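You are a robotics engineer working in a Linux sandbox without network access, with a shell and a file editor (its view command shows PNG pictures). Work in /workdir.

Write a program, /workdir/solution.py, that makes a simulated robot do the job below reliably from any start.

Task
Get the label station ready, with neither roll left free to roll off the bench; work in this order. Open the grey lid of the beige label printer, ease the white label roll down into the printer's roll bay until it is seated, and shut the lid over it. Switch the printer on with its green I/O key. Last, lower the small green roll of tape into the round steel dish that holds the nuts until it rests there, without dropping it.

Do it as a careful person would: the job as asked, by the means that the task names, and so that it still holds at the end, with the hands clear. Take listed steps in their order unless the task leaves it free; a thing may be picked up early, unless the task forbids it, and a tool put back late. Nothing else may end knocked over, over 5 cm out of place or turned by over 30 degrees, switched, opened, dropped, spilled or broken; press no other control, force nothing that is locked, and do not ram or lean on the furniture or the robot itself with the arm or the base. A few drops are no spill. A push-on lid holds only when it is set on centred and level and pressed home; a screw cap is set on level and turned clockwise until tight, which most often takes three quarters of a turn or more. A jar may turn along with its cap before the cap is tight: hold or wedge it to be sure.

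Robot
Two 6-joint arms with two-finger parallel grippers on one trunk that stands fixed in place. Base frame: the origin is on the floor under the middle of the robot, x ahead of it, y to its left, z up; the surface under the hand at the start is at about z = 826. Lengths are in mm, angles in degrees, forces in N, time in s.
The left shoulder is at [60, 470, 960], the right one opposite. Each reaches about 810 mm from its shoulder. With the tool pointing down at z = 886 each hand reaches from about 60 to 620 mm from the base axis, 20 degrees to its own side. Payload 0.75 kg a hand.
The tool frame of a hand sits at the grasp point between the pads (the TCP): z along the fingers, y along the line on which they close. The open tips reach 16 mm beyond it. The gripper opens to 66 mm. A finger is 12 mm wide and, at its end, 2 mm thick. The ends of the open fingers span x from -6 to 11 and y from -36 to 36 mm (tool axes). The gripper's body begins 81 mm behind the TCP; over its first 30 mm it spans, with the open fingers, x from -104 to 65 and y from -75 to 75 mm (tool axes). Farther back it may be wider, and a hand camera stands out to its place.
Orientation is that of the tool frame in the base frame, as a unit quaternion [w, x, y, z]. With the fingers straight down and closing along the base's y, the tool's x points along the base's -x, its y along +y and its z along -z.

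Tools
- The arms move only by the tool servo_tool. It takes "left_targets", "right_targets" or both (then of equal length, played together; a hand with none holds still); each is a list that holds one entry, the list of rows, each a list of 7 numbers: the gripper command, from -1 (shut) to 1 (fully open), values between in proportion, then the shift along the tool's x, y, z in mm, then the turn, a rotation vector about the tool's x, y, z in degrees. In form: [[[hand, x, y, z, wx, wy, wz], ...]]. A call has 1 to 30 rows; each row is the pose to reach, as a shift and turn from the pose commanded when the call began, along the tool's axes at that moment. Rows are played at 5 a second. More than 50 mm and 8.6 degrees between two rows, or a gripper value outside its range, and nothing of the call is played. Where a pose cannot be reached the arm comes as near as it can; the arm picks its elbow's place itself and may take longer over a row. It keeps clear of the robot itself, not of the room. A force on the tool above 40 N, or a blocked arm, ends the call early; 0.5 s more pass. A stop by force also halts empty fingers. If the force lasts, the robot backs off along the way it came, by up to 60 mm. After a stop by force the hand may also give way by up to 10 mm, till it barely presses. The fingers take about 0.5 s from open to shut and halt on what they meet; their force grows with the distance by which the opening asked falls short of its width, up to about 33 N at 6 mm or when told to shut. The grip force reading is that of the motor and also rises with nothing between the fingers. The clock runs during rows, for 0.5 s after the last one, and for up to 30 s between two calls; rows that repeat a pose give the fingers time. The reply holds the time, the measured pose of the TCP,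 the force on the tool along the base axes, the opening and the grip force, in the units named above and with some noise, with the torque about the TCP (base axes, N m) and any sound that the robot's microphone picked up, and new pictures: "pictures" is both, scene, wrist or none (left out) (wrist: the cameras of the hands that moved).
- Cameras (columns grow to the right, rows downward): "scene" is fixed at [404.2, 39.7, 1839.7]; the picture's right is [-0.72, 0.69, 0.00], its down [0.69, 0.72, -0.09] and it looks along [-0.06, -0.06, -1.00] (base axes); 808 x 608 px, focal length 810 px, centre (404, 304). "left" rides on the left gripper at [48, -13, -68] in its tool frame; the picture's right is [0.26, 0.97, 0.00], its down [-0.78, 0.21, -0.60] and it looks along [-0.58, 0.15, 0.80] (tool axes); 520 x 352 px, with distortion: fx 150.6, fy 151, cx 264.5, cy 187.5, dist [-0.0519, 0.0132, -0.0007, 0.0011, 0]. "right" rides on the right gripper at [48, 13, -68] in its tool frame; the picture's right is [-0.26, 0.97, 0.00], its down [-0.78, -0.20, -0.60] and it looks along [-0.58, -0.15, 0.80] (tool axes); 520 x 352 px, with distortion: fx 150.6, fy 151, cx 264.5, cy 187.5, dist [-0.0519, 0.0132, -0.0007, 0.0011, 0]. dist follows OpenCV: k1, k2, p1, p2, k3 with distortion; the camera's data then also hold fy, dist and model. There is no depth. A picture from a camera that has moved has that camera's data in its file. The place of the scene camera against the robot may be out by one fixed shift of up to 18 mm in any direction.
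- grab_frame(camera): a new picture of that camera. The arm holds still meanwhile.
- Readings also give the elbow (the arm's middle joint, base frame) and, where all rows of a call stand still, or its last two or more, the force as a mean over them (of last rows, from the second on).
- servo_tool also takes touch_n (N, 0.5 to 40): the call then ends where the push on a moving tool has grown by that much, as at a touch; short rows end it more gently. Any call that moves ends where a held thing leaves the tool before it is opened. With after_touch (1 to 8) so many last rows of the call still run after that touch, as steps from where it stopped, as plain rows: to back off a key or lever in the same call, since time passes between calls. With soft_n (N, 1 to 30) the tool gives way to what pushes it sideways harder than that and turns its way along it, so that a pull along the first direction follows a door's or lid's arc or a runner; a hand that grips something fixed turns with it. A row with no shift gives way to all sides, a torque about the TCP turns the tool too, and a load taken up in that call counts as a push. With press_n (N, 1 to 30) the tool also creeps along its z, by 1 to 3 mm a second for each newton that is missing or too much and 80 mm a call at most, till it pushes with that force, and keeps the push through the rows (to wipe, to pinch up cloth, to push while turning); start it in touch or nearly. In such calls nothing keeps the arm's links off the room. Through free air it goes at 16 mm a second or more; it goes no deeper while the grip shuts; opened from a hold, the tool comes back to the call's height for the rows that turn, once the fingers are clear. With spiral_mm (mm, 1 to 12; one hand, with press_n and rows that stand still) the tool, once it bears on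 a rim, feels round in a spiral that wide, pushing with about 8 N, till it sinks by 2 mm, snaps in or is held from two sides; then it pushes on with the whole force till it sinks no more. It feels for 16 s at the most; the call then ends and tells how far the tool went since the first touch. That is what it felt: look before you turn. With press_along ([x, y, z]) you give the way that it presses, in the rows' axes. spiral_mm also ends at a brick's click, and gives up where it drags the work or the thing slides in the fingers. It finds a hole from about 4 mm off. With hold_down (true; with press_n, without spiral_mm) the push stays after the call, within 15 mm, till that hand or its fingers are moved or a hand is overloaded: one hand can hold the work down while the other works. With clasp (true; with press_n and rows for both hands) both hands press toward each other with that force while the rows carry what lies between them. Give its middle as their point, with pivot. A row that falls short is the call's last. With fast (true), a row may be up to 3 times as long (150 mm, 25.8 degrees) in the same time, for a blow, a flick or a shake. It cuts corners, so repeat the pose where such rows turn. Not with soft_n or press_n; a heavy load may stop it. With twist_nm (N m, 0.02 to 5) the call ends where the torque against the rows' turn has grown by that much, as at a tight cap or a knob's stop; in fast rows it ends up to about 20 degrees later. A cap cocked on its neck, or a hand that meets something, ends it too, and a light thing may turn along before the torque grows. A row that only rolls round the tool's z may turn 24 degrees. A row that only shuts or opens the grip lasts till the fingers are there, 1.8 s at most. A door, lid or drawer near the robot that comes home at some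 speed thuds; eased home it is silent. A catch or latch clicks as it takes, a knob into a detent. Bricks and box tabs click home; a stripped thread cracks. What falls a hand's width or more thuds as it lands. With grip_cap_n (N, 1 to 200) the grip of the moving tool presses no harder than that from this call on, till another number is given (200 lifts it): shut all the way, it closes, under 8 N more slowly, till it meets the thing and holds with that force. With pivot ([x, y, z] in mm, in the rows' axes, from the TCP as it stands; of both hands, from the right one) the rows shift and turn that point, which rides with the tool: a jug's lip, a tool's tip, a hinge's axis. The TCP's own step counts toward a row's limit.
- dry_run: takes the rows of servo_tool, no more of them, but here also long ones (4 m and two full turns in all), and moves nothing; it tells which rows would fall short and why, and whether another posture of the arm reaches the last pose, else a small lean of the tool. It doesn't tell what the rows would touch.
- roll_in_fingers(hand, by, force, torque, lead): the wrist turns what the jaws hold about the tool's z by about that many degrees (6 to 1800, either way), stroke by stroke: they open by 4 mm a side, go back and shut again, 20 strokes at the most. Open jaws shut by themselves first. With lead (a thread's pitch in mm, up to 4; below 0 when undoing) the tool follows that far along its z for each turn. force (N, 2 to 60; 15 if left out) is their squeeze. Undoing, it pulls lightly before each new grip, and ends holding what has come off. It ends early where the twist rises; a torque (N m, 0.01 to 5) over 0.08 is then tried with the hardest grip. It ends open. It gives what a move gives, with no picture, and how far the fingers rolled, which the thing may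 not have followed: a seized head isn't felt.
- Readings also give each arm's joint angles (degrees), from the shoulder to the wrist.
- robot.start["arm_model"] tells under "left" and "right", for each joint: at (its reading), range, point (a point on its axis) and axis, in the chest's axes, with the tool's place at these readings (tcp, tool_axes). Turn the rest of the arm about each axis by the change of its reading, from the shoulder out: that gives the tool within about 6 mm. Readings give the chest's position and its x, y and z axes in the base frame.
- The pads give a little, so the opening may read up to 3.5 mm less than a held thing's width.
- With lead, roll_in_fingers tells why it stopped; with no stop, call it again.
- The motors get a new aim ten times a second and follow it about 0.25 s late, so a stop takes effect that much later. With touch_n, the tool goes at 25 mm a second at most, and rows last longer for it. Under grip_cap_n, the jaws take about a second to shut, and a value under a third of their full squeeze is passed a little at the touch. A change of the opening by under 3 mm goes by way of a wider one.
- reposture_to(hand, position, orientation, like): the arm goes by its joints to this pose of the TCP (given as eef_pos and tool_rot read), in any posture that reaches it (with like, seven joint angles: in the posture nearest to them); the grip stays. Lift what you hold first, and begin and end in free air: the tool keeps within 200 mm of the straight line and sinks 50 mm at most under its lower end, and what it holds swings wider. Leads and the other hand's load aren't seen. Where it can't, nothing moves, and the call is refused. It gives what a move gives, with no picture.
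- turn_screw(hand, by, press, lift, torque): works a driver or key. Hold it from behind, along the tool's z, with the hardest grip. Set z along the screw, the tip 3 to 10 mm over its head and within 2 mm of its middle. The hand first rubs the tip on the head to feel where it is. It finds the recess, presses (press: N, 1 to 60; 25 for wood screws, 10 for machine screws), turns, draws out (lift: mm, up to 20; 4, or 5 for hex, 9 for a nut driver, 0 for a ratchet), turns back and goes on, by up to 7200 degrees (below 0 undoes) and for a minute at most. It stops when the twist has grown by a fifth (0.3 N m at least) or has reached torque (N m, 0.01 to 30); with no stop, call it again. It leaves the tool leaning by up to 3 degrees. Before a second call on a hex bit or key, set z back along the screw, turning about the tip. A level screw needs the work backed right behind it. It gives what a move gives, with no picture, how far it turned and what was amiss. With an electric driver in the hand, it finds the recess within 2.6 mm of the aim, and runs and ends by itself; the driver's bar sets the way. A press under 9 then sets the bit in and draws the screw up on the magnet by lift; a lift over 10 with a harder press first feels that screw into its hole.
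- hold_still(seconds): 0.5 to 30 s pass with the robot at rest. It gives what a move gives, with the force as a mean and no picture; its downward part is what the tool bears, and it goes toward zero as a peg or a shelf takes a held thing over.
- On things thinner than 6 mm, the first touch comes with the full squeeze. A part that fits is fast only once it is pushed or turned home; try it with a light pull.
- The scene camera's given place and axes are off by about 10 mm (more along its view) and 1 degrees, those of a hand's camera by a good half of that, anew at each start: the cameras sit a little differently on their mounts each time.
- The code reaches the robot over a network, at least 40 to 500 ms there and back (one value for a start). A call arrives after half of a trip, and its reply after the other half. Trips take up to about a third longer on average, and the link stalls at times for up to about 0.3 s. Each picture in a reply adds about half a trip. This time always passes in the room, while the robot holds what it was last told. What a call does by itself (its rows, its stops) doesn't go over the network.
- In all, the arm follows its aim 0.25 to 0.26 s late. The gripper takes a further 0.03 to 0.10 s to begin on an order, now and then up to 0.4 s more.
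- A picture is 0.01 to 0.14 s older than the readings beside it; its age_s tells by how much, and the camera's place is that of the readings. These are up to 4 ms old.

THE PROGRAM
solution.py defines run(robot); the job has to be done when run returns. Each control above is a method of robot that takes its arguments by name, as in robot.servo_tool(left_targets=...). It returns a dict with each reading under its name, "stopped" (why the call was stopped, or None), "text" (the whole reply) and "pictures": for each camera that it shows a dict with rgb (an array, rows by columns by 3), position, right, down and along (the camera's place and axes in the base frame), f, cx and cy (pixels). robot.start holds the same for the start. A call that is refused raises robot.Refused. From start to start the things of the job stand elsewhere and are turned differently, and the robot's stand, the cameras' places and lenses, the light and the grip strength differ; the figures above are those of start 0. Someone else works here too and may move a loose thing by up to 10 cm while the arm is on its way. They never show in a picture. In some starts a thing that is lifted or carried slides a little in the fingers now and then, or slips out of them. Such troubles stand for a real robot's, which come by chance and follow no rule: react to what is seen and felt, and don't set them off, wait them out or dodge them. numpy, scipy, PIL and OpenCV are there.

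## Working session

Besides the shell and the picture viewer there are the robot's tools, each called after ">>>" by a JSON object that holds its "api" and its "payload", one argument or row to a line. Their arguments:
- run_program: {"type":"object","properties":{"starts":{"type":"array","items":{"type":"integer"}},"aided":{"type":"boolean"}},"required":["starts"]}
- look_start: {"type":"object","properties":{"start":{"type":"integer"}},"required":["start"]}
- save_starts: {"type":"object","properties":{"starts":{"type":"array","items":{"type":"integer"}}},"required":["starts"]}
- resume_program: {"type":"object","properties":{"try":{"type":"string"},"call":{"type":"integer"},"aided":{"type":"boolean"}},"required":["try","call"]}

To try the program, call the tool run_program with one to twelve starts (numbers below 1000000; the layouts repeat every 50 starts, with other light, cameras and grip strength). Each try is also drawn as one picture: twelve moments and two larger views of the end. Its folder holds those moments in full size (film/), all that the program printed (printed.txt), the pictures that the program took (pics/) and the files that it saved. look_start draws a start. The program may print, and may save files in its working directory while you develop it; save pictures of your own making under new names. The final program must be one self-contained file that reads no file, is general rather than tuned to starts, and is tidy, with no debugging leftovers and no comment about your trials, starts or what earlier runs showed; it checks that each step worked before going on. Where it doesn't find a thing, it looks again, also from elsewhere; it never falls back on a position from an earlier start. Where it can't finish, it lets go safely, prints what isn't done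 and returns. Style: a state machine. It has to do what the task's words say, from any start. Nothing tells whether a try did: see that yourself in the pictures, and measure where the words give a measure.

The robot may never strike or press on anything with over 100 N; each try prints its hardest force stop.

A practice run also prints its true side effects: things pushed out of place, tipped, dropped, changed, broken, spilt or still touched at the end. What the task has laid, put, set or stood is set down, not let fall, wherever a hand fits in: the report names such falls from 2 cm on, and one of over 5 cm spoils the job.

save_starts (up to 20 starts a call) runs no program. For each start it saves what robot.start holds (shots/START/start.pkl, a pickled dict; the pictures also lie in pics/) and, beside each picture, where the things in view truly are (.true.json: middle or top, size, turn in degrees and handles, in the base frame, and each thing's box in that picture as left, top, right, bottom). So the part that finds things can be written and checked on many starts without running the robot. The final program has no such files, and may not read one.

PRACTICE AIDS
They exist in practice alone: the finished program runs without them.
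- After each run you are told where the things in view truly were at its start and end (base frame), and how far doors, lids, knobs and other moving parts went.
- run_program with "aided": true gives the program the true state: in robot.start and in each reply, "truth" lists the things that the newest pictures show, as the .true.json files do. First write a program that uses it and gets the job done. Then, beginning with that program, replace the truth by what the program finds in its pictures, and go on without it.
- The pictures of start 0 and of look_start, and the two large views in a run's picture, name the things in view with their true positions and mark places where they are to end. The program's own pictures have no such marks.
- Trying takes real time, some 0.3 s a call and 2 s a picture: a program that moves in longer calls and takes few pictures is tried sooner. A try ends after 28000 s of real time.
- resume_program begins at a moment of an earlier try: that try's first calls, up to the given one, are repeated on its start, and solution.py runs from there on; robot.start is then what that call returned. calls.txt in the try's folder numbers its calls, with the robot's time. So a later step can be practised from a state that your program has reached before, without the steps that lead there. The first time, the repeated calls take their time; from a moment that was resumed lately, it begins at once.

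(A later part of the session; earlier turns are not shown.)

```bash
cd /workdir && cat src/70_eyes.py
```

```text
# ---------------------------------------------------------------- looking about

LOOKOUTS = (vec(300, 60, 1120), vec(280, 260, 1100))
SIDES = 5


class Eyes:
    """Takes pictures, and finds the things in them."""

    def __init__(self, robot, arms, world):
        self.robot, self.arms, self.world = robot, arms, world
        self.scene_correction, self.passed_over = Pose(), 0

    def scene(self):
        view = View(self.robot.grab_frame(camera="scene")["pictures"]["scene"])
        view.pose = self.scene_correction @ view.pose
        return view

    def views(self, first):
        """A view of the scene camera, a new one, and then the hands' views from over the bench."""
        yield first
        yield self.scene()
        for arm in self.arms:
            for place in LOOKOUTS:
                lookout = Pose(place * vec(1, -arm.side, 1), pointing(25 * arm.side, 70))
                arm.travel(arm.solve(lookout, arm.home), self.world.shapes())
                view = arm.look()
                arm.park(self.world.shapes())
                yield view

    def find(self, name, finder, first):
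        for view in self.views(first):
            pose = finder(view)
            if pose:
                return pose
        raise Trouble(f"the {name} is not to be seen")

    def look_round(self, arm, first):
        """Pictures of the printer from several sides, each with the joints' readings."""
        world, shots = self.world, []
        arm.grip(WIDE, wait=1)
        for joints in islice(vantage_points(arm, world.printer([10, 0, 0]), world.shapes()), first, first + SIDES):
            arm.travel(joints, world.shapes())
            shots.append((arm.picture(), arm.readings))
        arm.park(world.shapes())
        return shots

    def match(self, shots):
        """Finds the joints' offsets and the printer's pose with which each hand's pictures agree."""
        world = self.world
        guess = printer = levelled(world.printer, PANEL_Z)
        for arm in self.arms:
            arm.calibrate([picture for picture, _ in shots[arm]])
        for span, pitch, share in ((48, 4, 0.72), (15, 3, 0.66), (3, 3, 0.66)):
            sightings = []
            for arm in self.arms:
                for picture, readings in shots[arm]:
                    target = seen_from(arm.view(picture, readings), printer_edges, world.lid_angle)
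                    fit = search_fit([target], printer, (span,) * 3, near(printer, max(span, 10), 4), pitch)
                    if fit.good(60, share) and (span > 3 or not differ(fit.pose, printer, 6)):
                        sightings.append((arm, readings, arm.pose_at(readings).inv() @ fit.pose, fit.firmness))
            printer = calibrate_arms(self.arms, sightings, guess)
        if min(sum(arm is sighting[0] for sighting in sightings) for arm in self.arms) < 3:
            raise Trouble("the hands' cameras do not agree on the printer")
        world.printer = printer

    def calibrate(self):
        """Each hand looks at the printer; that tells where it, the hands and the cameras truly are.
        A further try looks from other sides."""
        world, first = self.world, self.passed_over
        self.passed_over += 2
        self.match({arm: self.look_round(arm, first) for arm in self.arms})
        seen = find_printer(self.scene(), world.lid_angle) or find_printer(self.scene(), world.lid_angle)
        if not seen:
            raise Trouble("the scene camera does not make out the printer")
        self.scene_correction = world.printer @ seen.inv() @ self.scene_correction


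def printer_from_above(view, known, lid_angle):
    """The printer's pose in the scene camera's view; the known one unless it has been moved."""
    seen = find_printer(view, lid_angle)
    seen = seen and levelled(seen, known.p[2])
    return seen if seen and differ(seen, known, 3, 1) else known


def printer_near(view, known, lid_angle):
    """The printer's pose as a hand's view has it: the known one if too little of it is in sight to tell,
    and None if it is not there."""
    fit = search_fit([seen_from(view, printer_edges, lid_angle)], known, (9, 9, 9), near(known, 2, 0.4), tries=2)
    if fit.good(30, 0.5):
        return fit.pose
    return known if fit.tried < 80 else None


def lid_from_above(view, printer, known):
    """The lid's angle in the scene camera's view. That is coarse, so the known angle stands as long as
    the view roughly agrees with it, and the view alone never tells that the lid is latched."""
    angles = np.arange(12, LID_STOP, 2) if lid_raised(view, printer) else np.arange(0, 72, 2)
    scores = lid_scores(view, printer, angles)
    agreeing = angles[scores > scores.max() - 0.1]
    return known if np.abs(agreeing - known).min() <= 8 else max(angles[scores.argmax()], LID_SHUT + 1)


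def lid_near(view, printer, expected):
    """The lid's angle in a hand's view; the farther from the expected one, the clearer it has to show."""
    angles = np.arange(max(expected - 20, 0), min(expected + 20, LID_STOP) + 1)
    fits = [fit_edges([seen_from(view, lid_outline, angle)], printer, near(printer, 2, 0.3), (5, 3, 2), 3)
            for angle in angles]
    shares = uniform_filter1d([fit.fitting / max(fit.tried, 30) for fit in fits], 3)
    return angles[np.argmax(shares - 0.01 * np.abs(angles - expected))]


def roll_near(view, known):
    """The label roll near its known pose, with x the way that it was; None if it is not there."""
    if known.p[2] > BENCH_Z + ROLL_HALF + 10:
        fit = fit_edges([seen_from(view, roll_edges, ANY)], known, near(known, 1.5, 1))
        return fit.pose if fit.good(20, 0.3) else None
    roll = best_of([fit_standing(view, known, 6, roll_edges, swivel=3)], 25, 0.8)
    yaws = heading(known.R[:, 0]) + vec(0, 45, 90, 135)
    roll = on_bench(roll or best_of(fit_roll(view, known.p, yaws, 24), 25, 0.55))
    if roll and upright(roll) and upright(known):
        return Pose(roll.p, known.R)
    return roll @ END_FOR_END if roll and roll.R[:, 0] @ known.R[:, 0] < 0 else roll


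def tape_near(view, known):
    tape = best_of([fit_standing(view, known, 24, tape_edges)], 25, 0.55)
    return tape and Pose(vec(*tape.p[:2], (tape.p[2] + BENCH_Z + TAPE_HALF) / 2))


def dish_near(view, known):
    dish = best_of([fit_standing(view, known, 15, dish_edges, rise=6)], 16, 0.58)
    return dish and Pose(vec(*dish.p[:2], (dish.p[2] + known.p[2]) / 2))


def held_near(arm, view, held, model, *args):
    """Where a held thing now is in the tool frame."""
    known = arm.pose @ held
    guesses = [known] + [arm.pose @ Pose(R=rot_y(swing)) @ held for swing in (-20, 20)]
    target = seen_from(view, model, *args)
    fits = [search_fit([target], guess, (9, 9, 9), near(guess, 6, 8), tries=3) for guess in guesses]
    pose = best_of(fits[:1], 25, 0.8) or best_of(fits, 20, 0.5)
    return arm.pose.inv() @ pose if pose else held
```

```bash
cd /workdir && cat src/00_head.py src/10_geom.py src/20_view.py
```

```text
"""Gets the label station ready: loads the label printer, switches it on, and lays the tape in the dish.

Things are found by fitting the edges of their shapes to the pictures. The printer also serves as the
target from which the arms and the cameras are calibrated. Both rolls are wider than the fingers open or
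nearly so, and are taken by their wall, with one finger in the core. Job is the state machine.
"""

from collections import Counter
from contextlib import suppress
from itertools import groupby, islice, product

import cv2
import numpy as np
from scipy.ndimage import uniform_filter1d
from scipy.optimize import least_squares
from scipy.spatial.transform import Rotation


# ---------------------------------------------------------------- geometry

UP = np.array([0.0, 0.0, 1.0])


def vec(*values):
    return np.array(values, float)


def unit(v):
    return v / np.maximum(np.linalg.norm(v, axis=-1, keepdims=True), 1e-9)


def turn(vector):
    """Rotation matrix of a rotation vector in degrees."""
    return cv2.Rodrigues(np.radians(np.asarray(vector, float)))[0]


def rotvec(matrix):
    return Rotation.from_matrix(matrix).as_rotvec(degrees=True)


def rot_y(angle):
    return turn([0, angle, 0])


def rot_z(angle):
    return turn([0, 0, angle])


def wrap(angle):
    return (angle + 180) % 360 - 180


def heading(v):
    return np.degrees(np.arctan2(v[1], v[0]))


def level(azimuth):
    return rot_z(azimuth)[:, 0]


class Pose:
    """A rigid frame: place p and axes R (as columns)."""

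    def __init__(self, p=(0, 0, 0), R=np.eye(3)):
        self.p, self.R = np.array(p, float), np.array(R, float)

    def __call__(self, points):
        return np.asarray(points, float) @ self.R.T + self.p

    def __matmul__(self, other):
        return Pose(self(other.p), self.R @ other.R)

    def inv(self):
        return Pose(-self.R.T @ self.p, self.R.T)

    def shifted(self, shift):
        return Pose(self.p + shift, self.R)

    def nudged(self, step):
        """Shifted by step[:3] and turned about its own origin by step[3:], both in the outer axes."""
        return Pose(self.p + step[:3], turn(step[3:]) @ self.R)

    def step_to(self, other):
        return np.r_[other.p - self.p, rotvec(other.R @ self.R.T)]


def differ(a, b, mm, degrees=180.0):
    step = a.step_to(b)
    return np.linalg.norm(step[:3]) > mm or np.linalg.norm(step[3:]) > degrees


def levelled(pose, z):
    return Pose(vec(*pose.p[:2], z), rot_z(heading(pose.R[:, 0])))


# ---------------------------------------------------------------- pictures and edge fitting

GREY = vec(1, 1, 1) / 3
ANY = vec(0, 0, 0)


class View:
    """A picture with its lens and the pose of its camera."""

    def __init__(self, picture, pose=None):
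        self.rgb = np.ascontiguousarray(picture["rgb"][..., :3]).astype(np.float32)
        axes = np.array([picture["right"], picture["down"], picture["along"]], float).T
        self.pose = pose or Pose(picture["position"], Rotation.from_matrix(axes).as_matrix())
        self.focal = vec(picture["f"], picture.get("fy", picture["f"]))
        self.centre = vec(picture["cx"], picture["cy"]) - 0.5
        self.dist = np.array(picture.get("dist", np.zeros(5)), float)
        self.hidden = np.zeros(self.rgb.shape[:2], np.uint8)

    def project(self, points):
        local = (np.asarray(points, float) - self.pose.p) @ self.pose.R
        depth = np.maximum(local[..., 2], 0.2 * np.linalg.norm(local, axis=-1) + 1e-9)
        x, y = local[..., 0] / depth, local[..., 1] / depth
        k1, k2, p1, p2, k3 = self.dist
        r = x * x + y * y
        gain = 1 + r * (k1 + r * (k2 + r * k3))
        bent = np.stack([x * gain + 2 * p1 * x * y + p2 * (r + 2 * x * x),
                         y * gain + 2 * p2 * x * y + p1 * (r + 2 * y * y)], -1)
        return bent * self.focal + self.centre

    def sample(self, pixels, image=None):
        pixels = np.clip(pixels, -50, 2000).astype(np.float32)
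        image = self.rgb if image is None else image
        flat = pixels.reshape(-1, 2)
        grid = np.resize(flat, (-(-len(flat) // 512), 512, 2))
        values = cv2.remap(image, grid, None, cv2.INTER_LINEAR, borderMode=cv2.BORDER_REPLICATE)
        return values.reshape(-1, *image.shape[2:])[:len(flat)].reshape(pixels.shape[:-1] + image.shape[2:])

    def shows(self, pixels, margin=3):
        rows, cols = self.hidden.shape
        inside = np.all((pixels >= margin) & (pixels <= vec(cols, rows) - 1 - margin), -1)
        return inside & (self.sample(pixels, self.hidden) == 0)

    def hide(self, corners, grow=0):
        """Marks what lies behind the convex hull of these points as not seen."""
        hull = cv2.convexHull(np.round(np.clip(self.project(corners), -3000, 3000)).astype(np.int32))
        cv2.fillConvexPoly(self.hidden, hull, 255)
        if grow:
            cv2.polylines(self.hidden, [hull], True, 255, 2 * grow)


class Edges:
    """Points on a thing's edges, each with its tangent, the way to its brighter side, and the
    mix of colours in which that side is brighter (ANY: whatever change of colour)."""

    def __init__(self, points, tangents, bright, mix=GREY):
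        self.points = np.asarray(points, float).reshape(-1, 3)
        self.tangents, self.bright, self.mix = (
            np.broadcast_to(a, self.points.shape) for a in (tangents, bright, mix))

    def _parts(self):
        return self.points, self.tangents, self.bright, self.mix

    def __len__(self):
        return len(self.points)

    def __add__(self, other):
        return Edges(*(np.vstack(pair) for pair in zip(self._parts(), other._parts())))

    def __getitem__(self, chosen):
        return Edges(*(a[chosen] for a in self._parts()))

    def placed(self, pose):
        return Edges(pose(self.points), self.tangents @ pose.R.T, self.bright @ pose.R.T, self.mix)

    def in_picture(self, view):
        """Pixels, and unit normals towards the brighter side."""
        pixels = view.project(self.points)
        along = unit(view.project(self.points + 0.2 * self.tangents) - pixels)
        normals = np.stack([-along[..., 1], along[..., 0]], -1)
        side = np.sum((view.project(self.points + 0.2 * self.bright) - pixels) * normals, -1)
        return pixels, normals * np.where(side < 0, -1, 1)[..., None]


NO_EDGES = Edges(np.zeros((0, 3)), 0, 0)


def line(start, end, bright, count, mix=GREY):
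    start, end = np.asarray(start, float), np.asarray(end, float)
    share = (np.arange(count)[:, None] + 0.5) / count
    return Edges(start + share * (end - start), unit(end - start), np.asarray(bright, float), mix)


def ring(centre, radius, outward, count, mix=GREY):
    """A circle round the z axis; outward is 1 where the outside is the brighter side, else -1."""
    angle = np.arange(count) * 2 * np.pi / count
    spokes = np.stack([np.cos(angle), np.sin(angle), 0 * angle], -1)
    return Edges(centre + radius * spokes, np.cross(UP, spokes), outward * spokes, mix)


def contrast(change, mix):
    return np.where(mix.any(-1), np.sum(change * mix, -1), np.linalg.norm(change, axis=-1) / np.sqrt(3))


def find_steps(view, pixels, normals, mix, reach):
    """Offset along each normal of the best step in brightness, and that step's height."""
    offsets = np.arange(-reach - 1.5, reach + 1.6, 0.5)
    along = np.stack([normals[:, 1], -normals[:, 0]], -1)[:, None]
    track = pixels[:, None] + offsets[:, None] * normals[:, None]
    profile = sum(view.sample(track + side * along) for side in (-1, 0, 1)) / 3
    steps, offsets = contrast(profile[:, 4:] - profile[:, :-4], mix[:, None]), offsets[2:-2]
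    peak = (steps[:, 1:-1] >= steps[:, :-2]) & (steps[:, 1:-1] >= steps[:, 2:])
    merit = peak * np.sqrt(np.maximum(steps[:, 1:-1], 0)) * np.exp(-0.5 * (offsets[1:-1] / reach) ** 2)
    best, rows = merit.argmax(1) + 1, np.arange(len(pixels))
    before, top, after = (steps[rows, best + k] for k in (-1, 0, 1))
    fine = np.clip(0.25 * (after - before) / np.maximum(2 * top - before - after, 1e-3), -0.25, 0.25)
    return offsets[best] + fine, top * (merit.max(1) > 0)


class Fit:
    """A fitted pose, the numbers of edge points that fit and that were tried, and the normal matrix
    of the pictures alone, which tells how firmly they hold each of the six ways of nudging the pose."""

    def __init__(self, pose, fitting=0, tried=0, firmness=np.zeros((6, 6))):
        self.pose, self.fitting, self.tried, self.firmness = pose, fitting, tried, firmness

    def good(self, points, share):
        return self.fitting >= max(points, share * self.tried)


def best_of(fits, points, share):
    """The pose of the best fit, if that is good."""
    fit = max(fits, key=lambda fit: fit.fitting / max(fit.tried, 2 * points))
    return fit.pose if fit.good(points, share) else None


def fit_edges(targets, pose, prior, reaches=(8, 5, 3, 2, 2), faint=5.0):
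    """Moves a pose until its model edges lie on the pictures' edges.

    targets holds (view, function from a pose to its visible edges in its own frame); prior gives
    weighted residuals of a pose."""
    for reach in reaches:
        matches, tried = [], 0
        for view, model in targets:
            edges = model(pose)
            if not len(edges):
                continue
            pixels, normals = edges.placed(pose).in_picture(view)
            seen = view.shows(pixels)
            if not seen.any():
                continue
            offset, height = find_steps(view, pixels[seen], normals[seen], edges.mix[seen], reach)
            found = pixels[seen] + offset[:, None] * normals[seen]
            trust = np.clip((height - faint) / (3 * faint), 0, 1) * view.shows(found)
            matches.append((view, edges.points[seen], found, normals[seen], trust))
            tried += int(seen.sum())
        if not matches:
            return Fit(pose)
        trust = np.concatenate([m[4] for m in matches])

        def misfit(trial):
            return np.concatenate([np.sum((v.project(trial(p)) - f) * n, -1) for v, p, f, n, _ in matches])

        for scale in np.geomspace(reach / 2, max(reach / 5, 0.5), 4):
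            error, held = misfit(pose), prior(pose)
            weight = np.sqrt(trust) / (1 + (error / scale) ** 2) / max(scale, 0.8)
            trials = [pose.nudged(0.01 * axis) for axis in np.eye(6)]
            slope = np.array([np.r_[(misfit(t) - error) * weight, prior(t) - held] for t in trials]).T / 0.01
            step = np.linalg.solve(slope.T @ slope + 1e-4 * np.eye(6), -slope.T @ np.r_[error * weight, held])
            pose = pose.nudged(step)
    slope = slope[:len(trust)]
    return Fit(pose, int(np.sum((np.abs(misfit(pose)) < 1.0) & (trust > 0.1))), tried, slope.T @ slope)


def near(pose, mm, degrees):
    """A prior that holds a pose near this one."""
    spread = np.r_[np.ones(3) * mm, np.ones(3) * degrees]
    return lambda trial: pose.step_to(trial) / spread


def best_shifts(targets, pose, shifts, blur, count=1):
    """The pose shifted so that its edges meet the most steps in the pictures, best first."""
    score = np.zeros(len(shifts))
    for view, model in targets:
        edges = model(pose).placed(pose)
        _, normals = edges.in_picture(view)
        smooth = cv2.GaussianBlur(view.rgb, (0, 0), blur / 2)
        for first in range(0, len(shifts), 500):
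            pixels = view.project(edges.points + shifts[first:first + 500, None])
            step = view.sample(pixels + blur * normals, smooth) - view.sample(pixels - blur * normals, smooth)
            step = np.maximum(contrast(step, edges.mix), 0)
            score[first:first + 500] += np.sum(step / (step + 15) * view.shows(pixels), 1)
    chosen = []
    for _ in range(count):
        chosen.append(shifts[score.argmax()])
        score[np.linalg.norm(shifts - chosen[-1], axis=1) < 6] = -1
    return [pose.shifted(shift) for shift in chosen]


def lattice(spans, pitch):
    axes = [np.arange(-(span // pitch), span // pitch + 1) * pitch for span in spans]
    return np.stack(np.meshgrid(*axes), -1).reshape(-1, 3).astype(float)


def search_fit(targets, guess, spans, prior, pitch=3, tries=5):
    """Searches round a guess, and fits from the likeliest places."""
    starts = best_shifts(targets, guess, lattice(spans, pitch), 2.5, tries)
    return max((fit_edges(targets, pose, prior, (6, 4, 3, 2, 2)) for pose in starts), key=lambda fit: fit.fitting)
```

```bash
cd /workdir && cat src/80_job.py src/90_run.py
```

```text
# ---------------------------------------------------------------- the job

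LID_OPEN, LID_ENOUGH, LID_PRESSED = 94.0, 85.0, -3.0
VISITS, REVIEWS, REPEATS, SETBACKS = 12, 50, 5, 3
STEPS = ("open the lid", "seat the label roll", "shut the lid", "switch the printer on", "lay the tape in the dish")


class Job:
    """The state machine. Each state is a method that returns the next one; after each step, review
    looks at the bench and finds from what it sees which step is due."""

    def __init__(self, robot):
        self.robot, self.world = robot, World()
        self.left, self.right = self.arms = [Arm(robot, name) for name in ("left", "right")]
        self.eyes = Eyes(robot, self.arms, self.world)
        self.done, self.calibrated, self.loaded, self.powered = 0, False, False, False
        # While a thing is carried: by which arm, its pose in the tool frame, the way to put it back
        # where it came from, and the state that sets it down.
        self.carrier = self.held = self.way_back = self.onward = None
        self.setbacks, self.missed = 0, set()

    def run(self):
        state, visits, troubles = self.find_station, Counter(), Counter()
        while state:
            visits[state] += 1
            worn_out = visits[state] > (REVIEWS if state in (self.review, self.recover) else VISITS)
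            if worn_out or max(troubles.values(), default=0) > REPEATS:
                state = self.give_up
            try:
                state = state()
            except (Trouble, self.robot.Refused) as trouble:
                print(f"{state.__name__}: {trouble}")
                troubles[state, str(trouble)] += 1
                state = self.recover

    # ------------------------------------------------ looking

    def overview(self):
        """Parks the arms and notes where the scene camera has the loose things."""
        world = self.world
        for arm in self.arms:
            arm.park(world.shapes())
        view = self.eyes.scene()
        if world.printer:
            world.printer = printer_from_above(view, world.printer, world.lid_angle)
        else:
            world.printer = self.eyes.find("printer", lambda v: find_printer(v, world.lid_angle), view)
        world.dish, world.tape = find_dish(view) or world.dish, find_tape(view)
        world.roll = None if self.loaded else find_roll(view, world.printer)
        return view

    def confirm(self, name, seen, known):
        """The pose in which a hand has seen a thing. The first time that it does not show where it was,
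        any load is put back and it is looked for again; from then on the scene camera's word stands."""
        if not seen and name not in self.missed:
            self.missed.add(name)
            self.setbacks = SETBACKS
            raise Trouble(f"the {name} is not where it was")
        return seen or known

    def printer_in(self, view):
        world = self.world
        return self.confirm("printer", printer_near(view, world.printer, world.lid_angle), world.printer)

    def find_station(self):
        self.overview()
        self.eyes.calibrate()
        self.calibrated = True
        return self.review

    def review(self):
        world, find, view = self.world, self.eyes.find, self.overview()
        world.lid_angle = lid_from_above(view, world.printer, world.lid_angle)
        if not self.loaded:
            self.done = int(world.lid_angle >= LID_ENOUGH)
            if not self.done:
                return self.open_lid
            if bay_filled(view, world.printer):
                world.roll = None
                return self.check_bay
            world.roll = world.roll or find("label roll", lambda v: find_roll(v, world.printer), view)
            return self.fetch_roll
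        self.done = 2
        if world.lid_angle > LID_SHUT:
            return self.shut_lid
        self.done = 3
        if not (self.powered or display_lit(view, world.printer)):
            return self.switch_on
        self.done = 4
        world.dish = find("dish", find_dish, view)
        if not tape_in_dish(view, world.dish):
            world.tape = world.tape or find("tape", find_tape, view)
            return self.fetch_tape
        print("The label station is ready.")
        return None

    # ------------------------------------------------ the lid

    def swing_lid(self, end):
        world, arm = self.world, self.left
        joints, style = plan_lid(world, arm, end)
        arm.grip(round_tab(world.printer, world.lid_angle, style, STAND_OFF)[1], wait=1)
        arm.travel(joints, world.shapes())
        view = arm.look()
        printer = self.printer_in(view)
        start = lid_near(view, printer, world.lid_angle)
        arm.go(round_tab(printer, start, style, STAND_OFF), round_tab(printer, start, style), pace=8)
        arm.settle(round_tab(printer, start, style)[0])
        clicks = arm.clicks
        arm.work(lid_arc(printer, start, end, style)[1:], pace=12)
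        arm.work([round_tab(printer, max(end, 0), style, off) for off in (0, STAND_OFF)], pace=12)
        latched = end < 0 and arm.clicks > clicks
        world.lid_angle = 0 if latched else lid_near(arm.look(), printer, max(end - 2, 0))
        return self.review

    def open_lid(self):
        return self.swing_lid(LID_OPEN)

    def shut_lid(self):
        return self.swing_lid(LID_PRESSED)

    # ------------------------------------------------ carrying

    def close_in(self, arm, known, see, way):
        """Brings the hand up to a thing along the first three stops of its way in, with a look at each.
        Returns where the thing was last seen, and whether the hand has got there."""
        for stage in range(3):
            arm.go(way(known)[stage], pace=12)
            seen = see(arm.look(), known)
            if not seen or differ(seen, known, 8, 10):
                print("A thing is not where it was; looking again.")
                arm.go(way(known)[0], pace=12, free=False)
                return seen, False
            known = seen
        arm.settle(way(known)[2][0])
        return known, True

    def lift(self, arm, gaps, way_back):
        """Shuts the fingers and lifts the thing a little. gaps is the range that tells of a proper hold."""
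        arm.grip(SHUT)
        if not gaps[0] < arm.gap < gaps[1]:
            arm.opening = arm.gap
            arm.work(way_back, pace=6)
            raise Trouble("the fingers did not take hold")
        raised = arm.pose.shifted(25 * UP)
        self.carrier, self.way_back, self.setbacks = arm, (arm.solve(raised, arm.joints), way_back), 0
        arm.load, arm.heavy = np.array([[*self.held.p, 45]]), self.onward != self.set_tape
        arm.go(raised, pace=8, free=False)

    def see_load(self, model, *args):
        """Checks that the load is still held, and sees how; returns the view with the load masked."""
        arm = self.carrier
        if not arm.holding:
            raise Trouble("the load has slipped out of the fingers")
        view = arm.look()
        self.held = held_near(arm, view, self.held, model, *args)
        return view

    def let_go(self, path, pace):
        arm = self.carrier
        arm.opening = arm.gap - 4
        arm.load = NO_LOAD
        arm.work(path, pace)

    # ------------------------------------------------ the label roll

    def fetch_roll(self):
        world = self.world
        try:
            joints, (arm, roll, dip) = plan_pinch(world, self.arms, world.roll)
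        except Trouble:
            return self.shove_roll
        (self.right if arm is self.left else self.left).park(world.shapes())
        arm.grip(WIDE, wait=1)
        arm.travel(joints, world.shapes())
        roll, there = self.close_in(arm, roll, roll_near, lambda pose: into_core(arm, pose, dip))
        world.roll = roll
        if not there:
            return self.fetch_roll if roll else self.review
        entry = into_core(arm, roll, dip)
        arm.go(*entry[3:], pace=5, free=False)
        closing = closing_on_wall(arm, roll, dip)
        arm.work(closing, pace=5)
        self.held, self.onward = pinched_roll(arm), self.seat_roll if arm is self.left else self.lay_roll
        self.lift(arm, (PINCH_GAP - 6, PINCH_GAP + 5), (entry + closing)[::-1])
        world.roll = None
        self.see_load(roll_edges, ANY)
        return self.onward

    def shove_roll(self):
        """Pushes the roll a little way along the bench, out of a spot where no hand can pinch it."""
        world = self.world
        for arm in self.arms:
            arm.park(world.shapes())
        joints, (arm, *push) = plan_shove(world, self.arms)
        arm.grip(SHUT, wait=1)
        arm.travel(joints, world.shapes())
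        roll, there = self.close_in(arm, world.roll, roll_near, lambda pose: shoving(pose, *push))
        if there:
            arm.work(shoving(roll, *push)[3:], pace=4)
        return self.review

    def lay_roll(self):
        """Lays the held roll on the bench, turned so that the left hand can take it."""
        world, arm = self.world, self.carrier
        joints, (roll, dip) = plan_handover(world, arm, self.held, self.left)
        arm.travel(joints, world.shapes())
        self.see_load(roll_edges, ANY)
        path = laying_down(arm, self.held, roll, dip)
        arm.go(path[0][0], path[1][0], pace=6, free=False)
        world.roll = roll
        self.let_go(path[1:], pace=5)
        return self.review

    def seat_roll(self):
        world, arm = self.world, self.left
        arm.travel(plan_bay(world, arm, self.held), world.shapes())
        view = self.see_load(roll_edges, ANY)
        view.hide(Drum(arm.pose @ self.held @ LYING, ROLL_RADIUS, ROLL_HALF).corners(), 3)
        printer = self.printer_in(view)
        deepest = into_bay(arm, self.held)
        over = printer @ deepest.shifted(50 * UP)
        arm.go(over, pace=10)
        arm.settle(over)
        arm.go(printer @ deepest, pace=5, free=False)
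        if differ(arm.pose, printer @ deepest, 9):
            raise Trouble("the label roll does not go down into the bay")
        path = [(printer @ pose, gap) for pose, gap in letting_down(arm, deepest)[1:]]
        self.let_go(path + [(path[-1][0].shifted(printer.R @ vec(0, 20, 40)), WIDE)], pace=4)
        return self.check_bay

    def check_bay(self):
        world, arm, views = self.world, self.left, []
        for joints in islice(vantage_points(arm, world.printer([BAY_X, 0, 0]), world.shapes()), 4):
            arm.travel(joints, world.shapes())
            view = arm.look()
            view.pose = world.printer @ self.printer_in(view).inv() @ view.pose
            views.append(view)
            roll = find_roll_in_bay(views, world.printer) if len(views) > 1 else None
            if roll:
                self.loaded = roll.p[2] < SEATED.p[2] + 4.5 and tilt_of(roll) < 7.5 and abs(roll.R[0, 0]) < 0.3
                if self.loaded:
                    break
                print("The label roll is not seated.")
                world.roll = world.printer @ roll
                return self.fetch_roll if tilt_of(roll) > 25 else self.press_roll
        return self.review

    def press_roll(self):
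        """Presses down the high end of a roll that has stuck on its way into the bay."""
        world, arm = self.world, self.left
        top = high_end_first(world.roll)([10 - ROLL_HALF, 0, ROLL_RADIUS])
        depth = np.clip(top[2] - world.printer(SEATED.p)[2] - ROLL_RADIUS + 3, 3, 20)
        joints, axes = plan_press(world, arm, top)
        arm.grip(SHUT, wait=1)
        arm.travel(joints, world.shapes())
        over, close, touching = (pose for pose, _ in onto_point(top, axes))
        arm.go(close, touching.shifted(-depth * UP), close, over, pace=5, free=False)
        return self.check_bay

    # ------------------------------------------------ the power key

    def switch_on(self):
        world, arm = self.world, self.left
        joints, axes = plan_press(world, arm, world.printer(POWER_KEY))
        arm.grip(SHUT, wait=1)
        arm.travel(joints, world.shapes())
        view = arm.look()
        printer = self.printer_in(view)
        self.powered = display_lit(view, printer)
        if self.powered:
            return self.review
        over, close, touching = (pose for pose, _ in onto_point(printer(POWER_KEY), axes))
        arm.go(close, pace=8)
        arm.settle(close, within=1)
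        clicks = arm.clicks
        for depth in (2, 4, 7, 10):
            if arm.clicks == clicks:
                arm.go(touching.shifted(-depth * UP), pace=4, free=False)
        arm.go(close, over, pace=8, free=False)
        self.powered = display_lit(arm.look(), printer)
        return self.review

    # ------------------------------------------------ the tape

    def fetch_tape(self):
        world = self.world
        joints, (arm, axes, hand) = plan_tape(world, self.arms)
        arm.grip(TAPE_WIDE, wait=1)
        arm.travel(joints, world.shapes())
        tape, there = self.close_in(arm, world.tape, tape_near, lambda pose: onto_tape(pose, axes, hand))
        world.tape = tape
        if not there:
            return self.fetch_tape if tape else self.review
        path = onto_tape(tape, axes, hand)
        arm.work(path[3:], pace=5)
        self.held, self.onward = arm.pose.inv() @ tape, self.set_tape
        self.lift(arm, (TAPE_GAP - 7, TAPE_GAP + 3), path[::-1])
        world.tape = None
        self.see_load(tape_edges)
        return self.onward

    def set_tape(self):
        world, arm = self.world, self.carrier
        joints, yaw = plan_dish(world, arm, self.held)
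        arm.travel(joints, world.shapes())
        view = self.see_load(tape_edges)
        view.hide(Drum(arm.pose @ self.held, TAPE_RADIUS, TAPE_HALF).corners(), 3)
        world.dish = self.confirm("dish", dish_near(view, world.dish), world.dish)
        resting = Pose(world.dish(RESTING_TAPE), rot_z(yaw)) @ self.held.inv()
        arm.go(resting.shifted(10 * UP), pace=10)
        arm.settle(resting.shifted(10 * UP))
        arm.go(resting.shifted(-2 * UP), pace=4, free=False)
        clear = resting.shifted(1.5 * np.sign(self.held.p[1]) * resting.R[:, 1])
        self.let_go([(clear.shifted(rise * UP), TAPE_GAP + 10) for rise in (0, 20, 60)], pace=5)
        return self.review

    # ------------------------------------------------ when something goes wrong

    def draw_back(self, arm):
        """Takes an empty hand back the way that it points, and up, if it is close to anything."""
        arm.load = NO_LOAD
        for step in (-40 * arm.pose.R[:, 2] + 10 * UP, 40 * UP):
            if arm.clearance(arm.joints, arm.gap, self.world.shapes()) < 20:
                with suppress(Trouble, self.robot.Refused):
                    arm.follow(arm.pose.shifted(step), pace=8, free=False)

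    def recover(self):
        for arm in self.arms:
            arm.read(self.robot.hold_still(seconds=0.5))
            if arm.holding:
                if arm.clearance(arm.joints, arm.gap, self.world.shapes(), arm.load) < 10:
                    arm.follow(arm.pose.shifted(40 * UP), pace=8, free=False)
                self.setbacks += 1
                return self.onward if self.setbacks < SETBACKS else self.put_back
            self.draw_back(arm)
        return self.review if self.calibrated else self.find_station

    def put_back(self):
        """Sets the load down where it was taken from."""
        arm, (joints, path) = self.carrier, self.way_back
        arm.travel(joints, self.world.shapes())
        arm.follow(path[0][0], pace=6, free=False)
        self.let_go(path, pace=5)
        return self.review

    def give_up(self):
        for arm in self.arms:
            with suppress(Trouble, self.robot.Refused):
                if arm.holding:
                    self.put_back()
                self.draw_back(arm)
                arm.park(self.world.shapes())
        print("Not done: " + "; ".join(STEPS[self.done:]) + ".")


def run(robot):
    Job(robot).run()
```

```bash
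cd /workdir && cat dev/L.py dev/t50.py dev/ends.py dev/ed.py; ls runs | tail -30; nproc
```

```text
import glob,pickle,json,sys
for _f in sorted(glob.glob('/workdir/src/[0-8]*.py')): exec(compile(open(_f).read(),_f,'exec'))
np.set_printoptions(precision=2,suppress=True,linewidth=200)
def q2R(q): return Rotation.from_quat([q[1],q[2],q[3],q[0]]).as_matrix()
def truth(s):
    T={}
    for c in ['left','right','scene']:
        for t in json.load(open(f'/workdir/shots/{s}/pics/000_{c}.true.json'))['things']: T[t['name']]=t
    return T
def start(s): return pickle.load(open(f'/workdir/shots/{s}/start.pkl','rb'))
def toolpose(r,h): return Pose(r[h+'_eef_pos'],q2R(r[h+'_tool_rot']))
def draw(view,edges=None,s=2,gamma=.75,col=(0,0,255),label=None,box=None):
    o=(255*(view.rgb[:,:,::-1]/255.)**gamma).astype(np.uint8)
    o[view.hidden>0]=(o[view.hidden>0]*[1,.7,.7]).astype(np.uint8)
    x0,y0,x1,y1=box or (0,0,o.shape[1],o.shape[0])
    o=cv2.warpAffine(o,np.array([[s,0,(.5-x0)*s-.5],[0,s,(.5-y0)*s-.5]]),(int((x1-x0)*s),int((y1-y0)*s)),flags=cv2.INTER_CUBIC)
    for e,c in zip(edges if isinstance(edges,list) else [edges],[col,(0,255,0),(255,0,255),(255,255,0)]):
        if e is None or not len(e): continue
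        for p in (view.project(e.points if isinstance(e,Edges) else e)+.5-[x0,y0])*s-.5:
            if np.all(np.abs(p)<5000): cv2.circle(o,tuple(np.round(p*8).astype(int)),8,c,-1,cv2.LINE_AA,3)
    if label is not None: cv2.putText(o,str(label),(5,16),0,.5,(0,255,255),1)
    return o
def sheet(ims,cols,f='/workdir/dev/c.jpg'):
    h=max(i.shape[0] for i in ims); w=max(i.shape[1] for i in ims)
    ims=[cv2.copyMakeBorder(i,0,h-i.shape[0],0,w-i.shape[1],0) for i in ims]
    while len(ims)%cols: ims.append(ims[0]*0)
    cv2.imwrite(f,np.vstack([np.hstack(ims[i:i+cols]) for i in range(0,len(ims),cols)]))
def tview(r,h):
    v=View(r['pictures'][h]); v.pose=toolpose(r,h).inv()@v.pose; return v
def wview(r,h,mount):
    v=tview(r,h); t=toolpose(r,h); v.pose=t@mount@v.pose
    for hull in finger_hulls(r[h+'_finger_gap']): v.hide(t(hull),3)
    return v
class Replay:
    """feeds logged replies to Arm objects"""
    def __init__(s,run,cal=True):
        s.log=pickle.load(open(f'/workdir/runs/{run}/log.pkl','rb')); s.start=s.log[0][2]
        s.arms={h:Arm(s,h) for h in('left','right')}
        for h,a in s.arms.items():
            if cal: a.calibrate([r['pictures'][h] for n,kw,r in s.log if n=='grab_frame' and kw['camera']==h][:4])
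        s.T={}
    def grab_frame(s,camera): return s.cur
    def __iter__(s):
        for i,(n,kw,r) in enumerate(s.log):
            s.cur=r
            for k in r.get('truth') or []: s.T[k['name']]=k
            if 'left_eef_pos' in r:
                for h,a in s.arms.items():
                    before=a.joints; a.read(r); a.moved=np.where(np.abs(a.joints-before)>.2,np.sign(a.joints-before),getattr(a,'moved',np.zeros(6)))
                    if n=='reposture_to' and kw['hand']==h: a.command=Pose(kw['position'],q2R(kw['orientation']))
                    elif n=='servo_tool' and h+'_targets' in kw:
                        row=kw[h+'_targets'][0][-1]; a.command=a.command@Pose(row[1:4],turn(row[4:]))
                        if r['stopped']: a.command=a.read_pose
            yield i,n,kw,r
    def printer(s): return Pose(np.array(s.T['printer lid']['pivot'])-HINGE)
def looks(run):
    """yields (i,state,camera,view,replay,printer) for all pictures after calibration"""
    import re
    c=pickle.load(open('/workdir/dev/cals.pkl','rb'))[run]; rp=Replay(run,False); P=Pose(*c['printer'])
    for h,(o,p,R) in c['arms'].items(): rp.arms[h].offsets=o; rp.arms[h].camera=Pose(p,R)
    st=[(int(k),n) for n,k in re.findall(r'== (\w+) \[(\d+)\]',open(f'/workdir/runs/{run}/diag.txt').read())]
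    for i,n,kw,r in rp:
        s=[n_ for k,n_ in st if k<i]
        if n=='grab_frame' and s and s[-1]!='find_station':
            cam=kw['camera']
            if cam=='scene': v=View(r['pictures'][cam]); v.pose=Pose(*c['corr'])@v.pose
            else: v=rp.arms[cam].look()
            yield i,s[-1],cam,v,rp,P
def cal_runs(): return sorted(pickle.load(open('/workdir/dev/cals.pkl','rb')))
def mkview(rgb,hidden,focal,centre,dist,pose):
    v=View.__new__(View); v.rgb=rgb.astype(np.float32); v.hidden=hidden; v.focal=focal; v.centre=centre; v.dist=dist; v.pose=Pose(*pose); return v
def pic(run,name):
    d=json.load(open(f'/workdir/runs/{run}/pics/{name}.json')); d['rgb']=cv2.imread(f'/workdir/runs/{run}/pics/{name}.png')[:,:,::-1]; return d
exec(open('dev/L.py').read())
import time
from multiprocessing import Pool
cv2.setNumThreads(1)
_b=best_of
def best_of(f,p,sh):
    r=sorted([round(x.fitting/max(x.tried,p),2) for x in f])[::-1]; info.append(r[:4]); return _b(f,p,sh)
def ratio(view, printer, centre, spans):
    part, panel = (patch(view, printer @ Pose(at), size) for at, size in ((centre, spans), (vec(-14, 0, -1), (1, 50))))
    return round(float(np.median(part)/np.median(panel)),2)
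def one(s):
    global info; info=[]
    T=truth(s); v=View(start(s)['pictures']['scene']); t=time.time(); TP=Pose(np.array(T['printer lid']['pivot'])-HINGE)
    P=find_printer(v,0)
    o=f'{s} P {None if P is None else np.round(TP.step_to(P)[[0,1,2,5]])} {info[-1][:2]}'
    if P is not None: v.pose=TP@P.inv()@v.pose
    r=find_roll(v,TP); t_=T['label roll']
    o+=f" | R {None if r is None else (np.round(r.p-t_['centre'])[:2],round((heading(r.R[:,0])-t_['yaw']+90)%180-90))} {info[-1][0]}"
    r=find_tape(v); o+=f" | T {None if r is None else np.round(r.p-T['insulating tape']['centre'])} {info[-1][:2]}"
    r=find_dish(v); o+=f" | D {None if r is None else np.round(r.p-T['parts dish']['top']-28*UP)[:2]} {info[-1][0]}"
    if r is not None:
        f=fit_standing(v, Pose(r(RESTING_TAPE)), 39, tape_edges, rise=6); o+=f' in {f.fitting}'
    sc=lid_scores(v,TP,np.arange(0,40,2)); ag=np.arange(0,40,2)[sc>sc.max()-.05]
    o+=f" | lid {[ratio(v,TP,vec(100,y,-1),(35,2)) for y in (-54,54)]} {ag.min()}..{ag.max()} lit {display_lit(v,TP)}"
    return o
ss=[int(a) for a in sys.argv[1:]] or sorted(int(d.split('/')[-1]) for d in glob.glob('/workdir/shots/*') if int(d.split('/')[-1])>=100)
with Pool(2) as p: print('\n'.join(p.map(one,ss)))
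exec(open('dev/L.py').read())
import os,re
ims=[]
for d in sorted(glob.glob(f'/workdir/runs/{sys.argv[1]}_start*'),key=lambda d:int(d.split('start')[-1])):
    run=d.split('/')[-1]
    if 'is ready' not in open(d+'/printed.txt').read(): continue
    names=sorted(f[:-4] for f in os.listdir(d+'/pics') if f.endswith('.png'))
    sc=[n for n in names if 'scene' in n]; v=View(pic(run,sc[-1])); P=find_printer(v,0)
    def rect(view,pose,xs,ys,k,z=0):
        g=np.stack(np.meshgrid(np.arange(ys[1],ys[0],-1/k),np.arange(xs[1],xs[0],-1/k)),-1)[...,::-1]
        return view.sample(view.project(pose(np.concatenate([g,np.full(g.shape[:2]+(1,),z)],-1))))[...,::-1].astype(np.uint8)
    top=rect(v,P,(-70,230),(-300,90),.75,-15)
    # the last picture in which the lid is open, and the hand's last picture of the display
    op=[n for n in sc if lid_raised(View(pic(run,n)),P)][-1]; bay=rect(View(pic(run,op)),P,(-30,190),(-70,70),.75)
    lf=[n for n in names if 'left' in n][-1]; h=cv2.imread(f'{d}/pics/{lf}.png').astype(np.float32)
    g=cv2.GaussianBlur(((h[...,1]>150)&(h[...,1]-np.maximum(h[...,0],h[...,2])>35)).astype(np.float32),(0,0),12); y,x=np.unravel_index(g.argmax(),g.shape)
    disp=cv2.resize(cv2.getRectSubPix(h,(105,60),(float(x),float(y))),None,fx=1,fy=1).astype(np.uint8)
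    side=np.vstack([bay[:165,:105],disp]); im=np.ascontiguousarray(np.hstack([top[:225],side]))
    cv2.putText(im,run.split('start')[1],(5,16),0,.6,(0,255,255),2); ims.append(im)
sheet(ims,4)
def sub(f,old,new,count=1):
    p='/workdir/src/'+f+'.py'; s=open(p).read()
    assert old in s, (f,old[:60]); open(p,'w').write(s.replace(old,new) if count==0 else s.replace(old,new,count))
def cut(f,a,b,new):
    p='/workdir/src/'+f+'.py'; s=open(p).read(); i=s.index(a); j=len(s) if b is None else s.index(b,i)
    open(p,'w').write(s[:i]+new+s[j:])
027_start108
027_start109
027_start200
027_start57
028_start20
028_start21
028_start22
028_start23
028_start24
028_start25
028_start26
028_start27
028_start28
028_start29
028_start30
028_start31
029_start24
030_start24
031_start32
031_start33
031_start34
031_start35
031_start36
031_start37
031_start38
031_start39
031_start40
031_start41
031_start42
031_start43
2
```

```bash
cd /workdir && python dev/ends.py 031; for s in 33 34 37 42; do echo "--- $s"; cat runs/031_start$s/printed.txt; ls runs/031_start$s; done; sed -n 1,140p src/30_models.py
```

```text
--- 33
set_tape: the dish is not where it was
The label station is ready.
calls.txt
film
film.png
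pics
printed.txt
solution.py
--- 34
A thing is not where it was; looking again.
A thing is not where it was; looking again.
The label station is ready.
calls.txt
film
film.png
pics
printed.txt
solution.py
--- 37
find_station: the scene camera does not make out the printer
find_station: the scene camera does not make out the printer
find_station: the scene camera does not make out the printer
find_station: the scene camera does not make out the printer
find_station: the scene camera does not make out the printer
find_station: the scene camera does not make out the printer
Not done: open the lid; seat the label roll; shut the lid; switch the printer on; lay the tape in the dish.
calls.txt
film
film.png
pics
printed.txt
solution.py
--- 42
The label roll is not seated.
The label station is ready.
calls.txt
film
film.png
pics
printed.txt
solution.py


# ---------------------------------------------------------------- shapes of the hand and the things (mm)

BENCH_Z = 826.0
LIGHT, DARK = 1.0, 0.0

TIP_X, TIP_Z, TOE_IN = 3.0, 15.5, 0.096
FINGER_FACE_LINES = [((-1.5, 15.5), (-24.2, -48.7), 24), ((-0.5, 15.5), (7.3, 15.5), 4),
                     ((10.8, 1.3), (19.0, -37.7), 8), ((0.5, -7.0), (-16.8, -56.2), 8),
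                     ((3.2, -7.0), (11.0, -43.7), 8), ((11.0, -43.7), (19.8, -53.2), 4),
                     ((-16.0, -56.5), (18.0, -56.5), 8)]


def finger_edges(gap):
    edges = NO_EDGES
    for side in (-1, 1):
        for start, end, count in FINGER_FACE_LINES:
            ends = [(x, side * (gap / 2 + TOE_IN * (TIP_Z - z)), z) for x, z in (start, end)]
            edges += line(*ends, UP, count, ANY)
        edges += line((7.8, side * (gap / 2 + 3.2), TIP_Z), (14.9, side * (gap / 2 + 15.1), -15.7), UP, 18, ANY)
    return edges


def finger_hulls(gap):
    """Corner points of convex pieces that together cover the fingers, in the tool frame."""
    sections = [(TIP_Z, -1.5, 8.0, 3.2), (-16, -12.7, 15.5, 16), (-39, -21, 21, 24), (-46, -23.5, 27.5, 26),
                (-53, -25.5, 29.5, 27), (-66, -24, 27, 28)]
    rings = [[[(x, side * (gap / 2 + y), z) for x in (far, near_x) for y in (TOE_IN * (TIP_Z - z), back)]
              for z, far, near_x, back in sections] for side in (-1, 1)]
    return [np.array(a + b) for finger in rings for a, b in zip(finger, finger[1:])]


def hand_spheres(side, gap):
    """Spheres (x, y, z, radius) that cover a hand, in its tool frame."""
    fingers = [(x, way * (gap / 2 + y), z, radius) for way in (-1, 1)
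               for x, y, z, radius in ((3, 2, 11, 5), (2, 7, -5, 11), (1, 13, -28, 20), (2, 16, -55, 27))]
    rail = [(0, y, -92, 22) for y in (-57, -28, 0, 28, 57)]
    bracket = [(x, 0, -110, 30) for x in (-40, -68, -97)]
    motor = [(0, 0, z, 42) for z in (-130, -165, -200)]
    return np.array(fingers + rail + bracket + motor + [(48, 13 * side, -82, 30)], float)


class Block:
    """A box with rounded edges, LIGHT or DARK; a shade of None marks one that only hides things."""

    def __init__(self, x, y, z, shade=None, rounding=0.0, pose=Pose()):
        self.low, self.high = np.array([x, y, z], float).T
        self.shade, self.rounding, self.pose = shade, rounding, pose

    def hits(self, eye, rays):
        """How far along each ray the box begins; infinite for a miss."""
        origin, rays = self.pose.inv()(eye), rays @ self.pose.R + 1e-9
        ends = np.array([(self.low - origin) / rays, (self.high - origin) / rays])
        enter, leave = ends.min(0).max(1), ends.max(0).min(1)
        return np.where((enter < leave) & (enter > 0), enter, np.inf)

    def distance(self, points):
        local = self.pose.inv()(points)
        return np.linalg.norm(np.maximum(np.maximum(self.low - local, local - self.high), 0), axis=-1)

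    def outline(self, eye, pitch):
        """Its silhouette from this eye, with the outward side as the bright one; also the points
        of the unrounded box that belong to it."""
        eye, edges, sharp = self.pose.inv()(eye), NO_EDGES, [np.zeros((0, 3))]
        bounds, axes = np.array([self.low, self.high]), np.eye(3)
        facing = np.array([eye < self.low, eye > self.high])
        for along, (a, b) in enumerate(((1, 2), (0, 2), (0, 1))):
            count = int((self.high - self.low)[along] // pitch)
            for i, j in ((0, 0), (0, 1), (1, 0), (1, 1)):
                if count == 0 or facing[i, a] == facing[j, b]:
                    continue
                ends = np.array([self.low + self.rounding, self.high - self.rounding])
                ends[:, a], ends[:, b] = bounds[i, a], bounds[j, b]
                corner = (2 * i - 1) * axes[a] + (2 * j - 1) * axes[b]
                out = unit(np.cross(axes[along], ends[0] - eye))
                out *= np.sign(out @ corner)
                sharp.append(line(*ends, out, count).points)
                edges += line(*(ends + self.rounding * (out - corner)), out, count)
        return edges.placed(self.pose), self.pose(np.vstack(sharp))


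class Drum:
    """A cylinder round the z axis of a pose; hollow if it has a bore."""

    def __init__(self, pose, radius, half, bore=0.0):
        self.pose, self.radius, self.half, self.bore = pose, radius, half, bore

    def distance(self, points):
        local = self.pose.inv()(points)
        across = np.hypot(local[..., 0], local[..., 1])
        return np.hypot(across - across.clip(self.bore, self.radius), np.maximum(np.abs(local[..., 2]) - self.half, 0))

    def corners(self):
        return self.pose(np.vstack([ring(end * self.half * UP, self.radius, 1, 24).points for end in (-1, 1)]))


def unblocked(edges, eye, blocks):
    if not len(edges) or not blocks:
        return edges
    reach = np.linalg.norm(edges.points - eye, axis=1)
    return edges[np.min([b.hits(eye, unit(edges.points - eye)) for b in blocks], 0) > reach - 3]


def block_edges(blocks, eye, pitch):
    """The visible silhouette edges of a group of blocks that part two different shades."""
    edges = NO_EDGES
    shades = np.array([np.nan if b.shade is None else b.shade for b in blocks] + [DARK])
    for block in blocks:
        if block.shade is None:
            continue
        outline, sharp = block.outline(eye, pitch)
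        rays = unit(sharp + 0.3 * outline.bright - eye)
        depths = np.array([b.hits(eye, rays) for b in blocks] + [np.full(len(rays), 1e9)])
        beyond = shades[depths.argmin(0)] - block.shade
        keep = (depths.min(0) > np.linalg.norm(sharp - eye, axis=1) - 3) & (np.abs(beyond) == 1)
        edges += Edges(outline.points, outline.tangents, outline.bright * beyond[:, None])[keep]
    return edges


# The printer's frame lies midway between its two keys, level with their tops: x back, y left, z up.
PANEL_Z = 903.0
POWER_KEY, PRINT_KEY = vec(0, 40, 0), vec(0, -40, 0)
HINGE, LID_SHUT, LID_STOP = vec(180, 0, 0), 3.0, 105.0
BAY_X, BAY_FLOOR = 103.0, -65.0
BODY_BLOCKS = [Block((-20, 51), (-65, 65), (-69, -1), LIGHT, 6), Block((157, 180), (-65, 65), (-69, -1), LIGHT, 6),
               Block((51, 157), (47, 65), (-69, -1), LIGHT, 6), Block((51, 157), (-65, -47), (-69, -1), LIGHT, 6),
               Block((51, 157), (-47, 47), (-69, BAY_FLOOR), DARK),            # floor of the bay
               Block((-10, 6.8), (-25, 25), (-2, -0.7), DARK),                 # display
               Block((40, 49.7), (-43.7, 43.7), (-10, 0), DARK, 4.9),          # platen
               Block((-21, -19), (-45.5, 45.5), (-21.8, -16.4), DARK),         # label slot
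               Block((-56, -20), (-45, 45), (-30, -23), None)]                 # tray


def lid_pose(angle):
    """Carries points of the shut lid to where they are at this opening."""
    return Pose(HINGE, rot_y(angle)) @ Pose(-HINGE)


def lid_blocks(angle):
```

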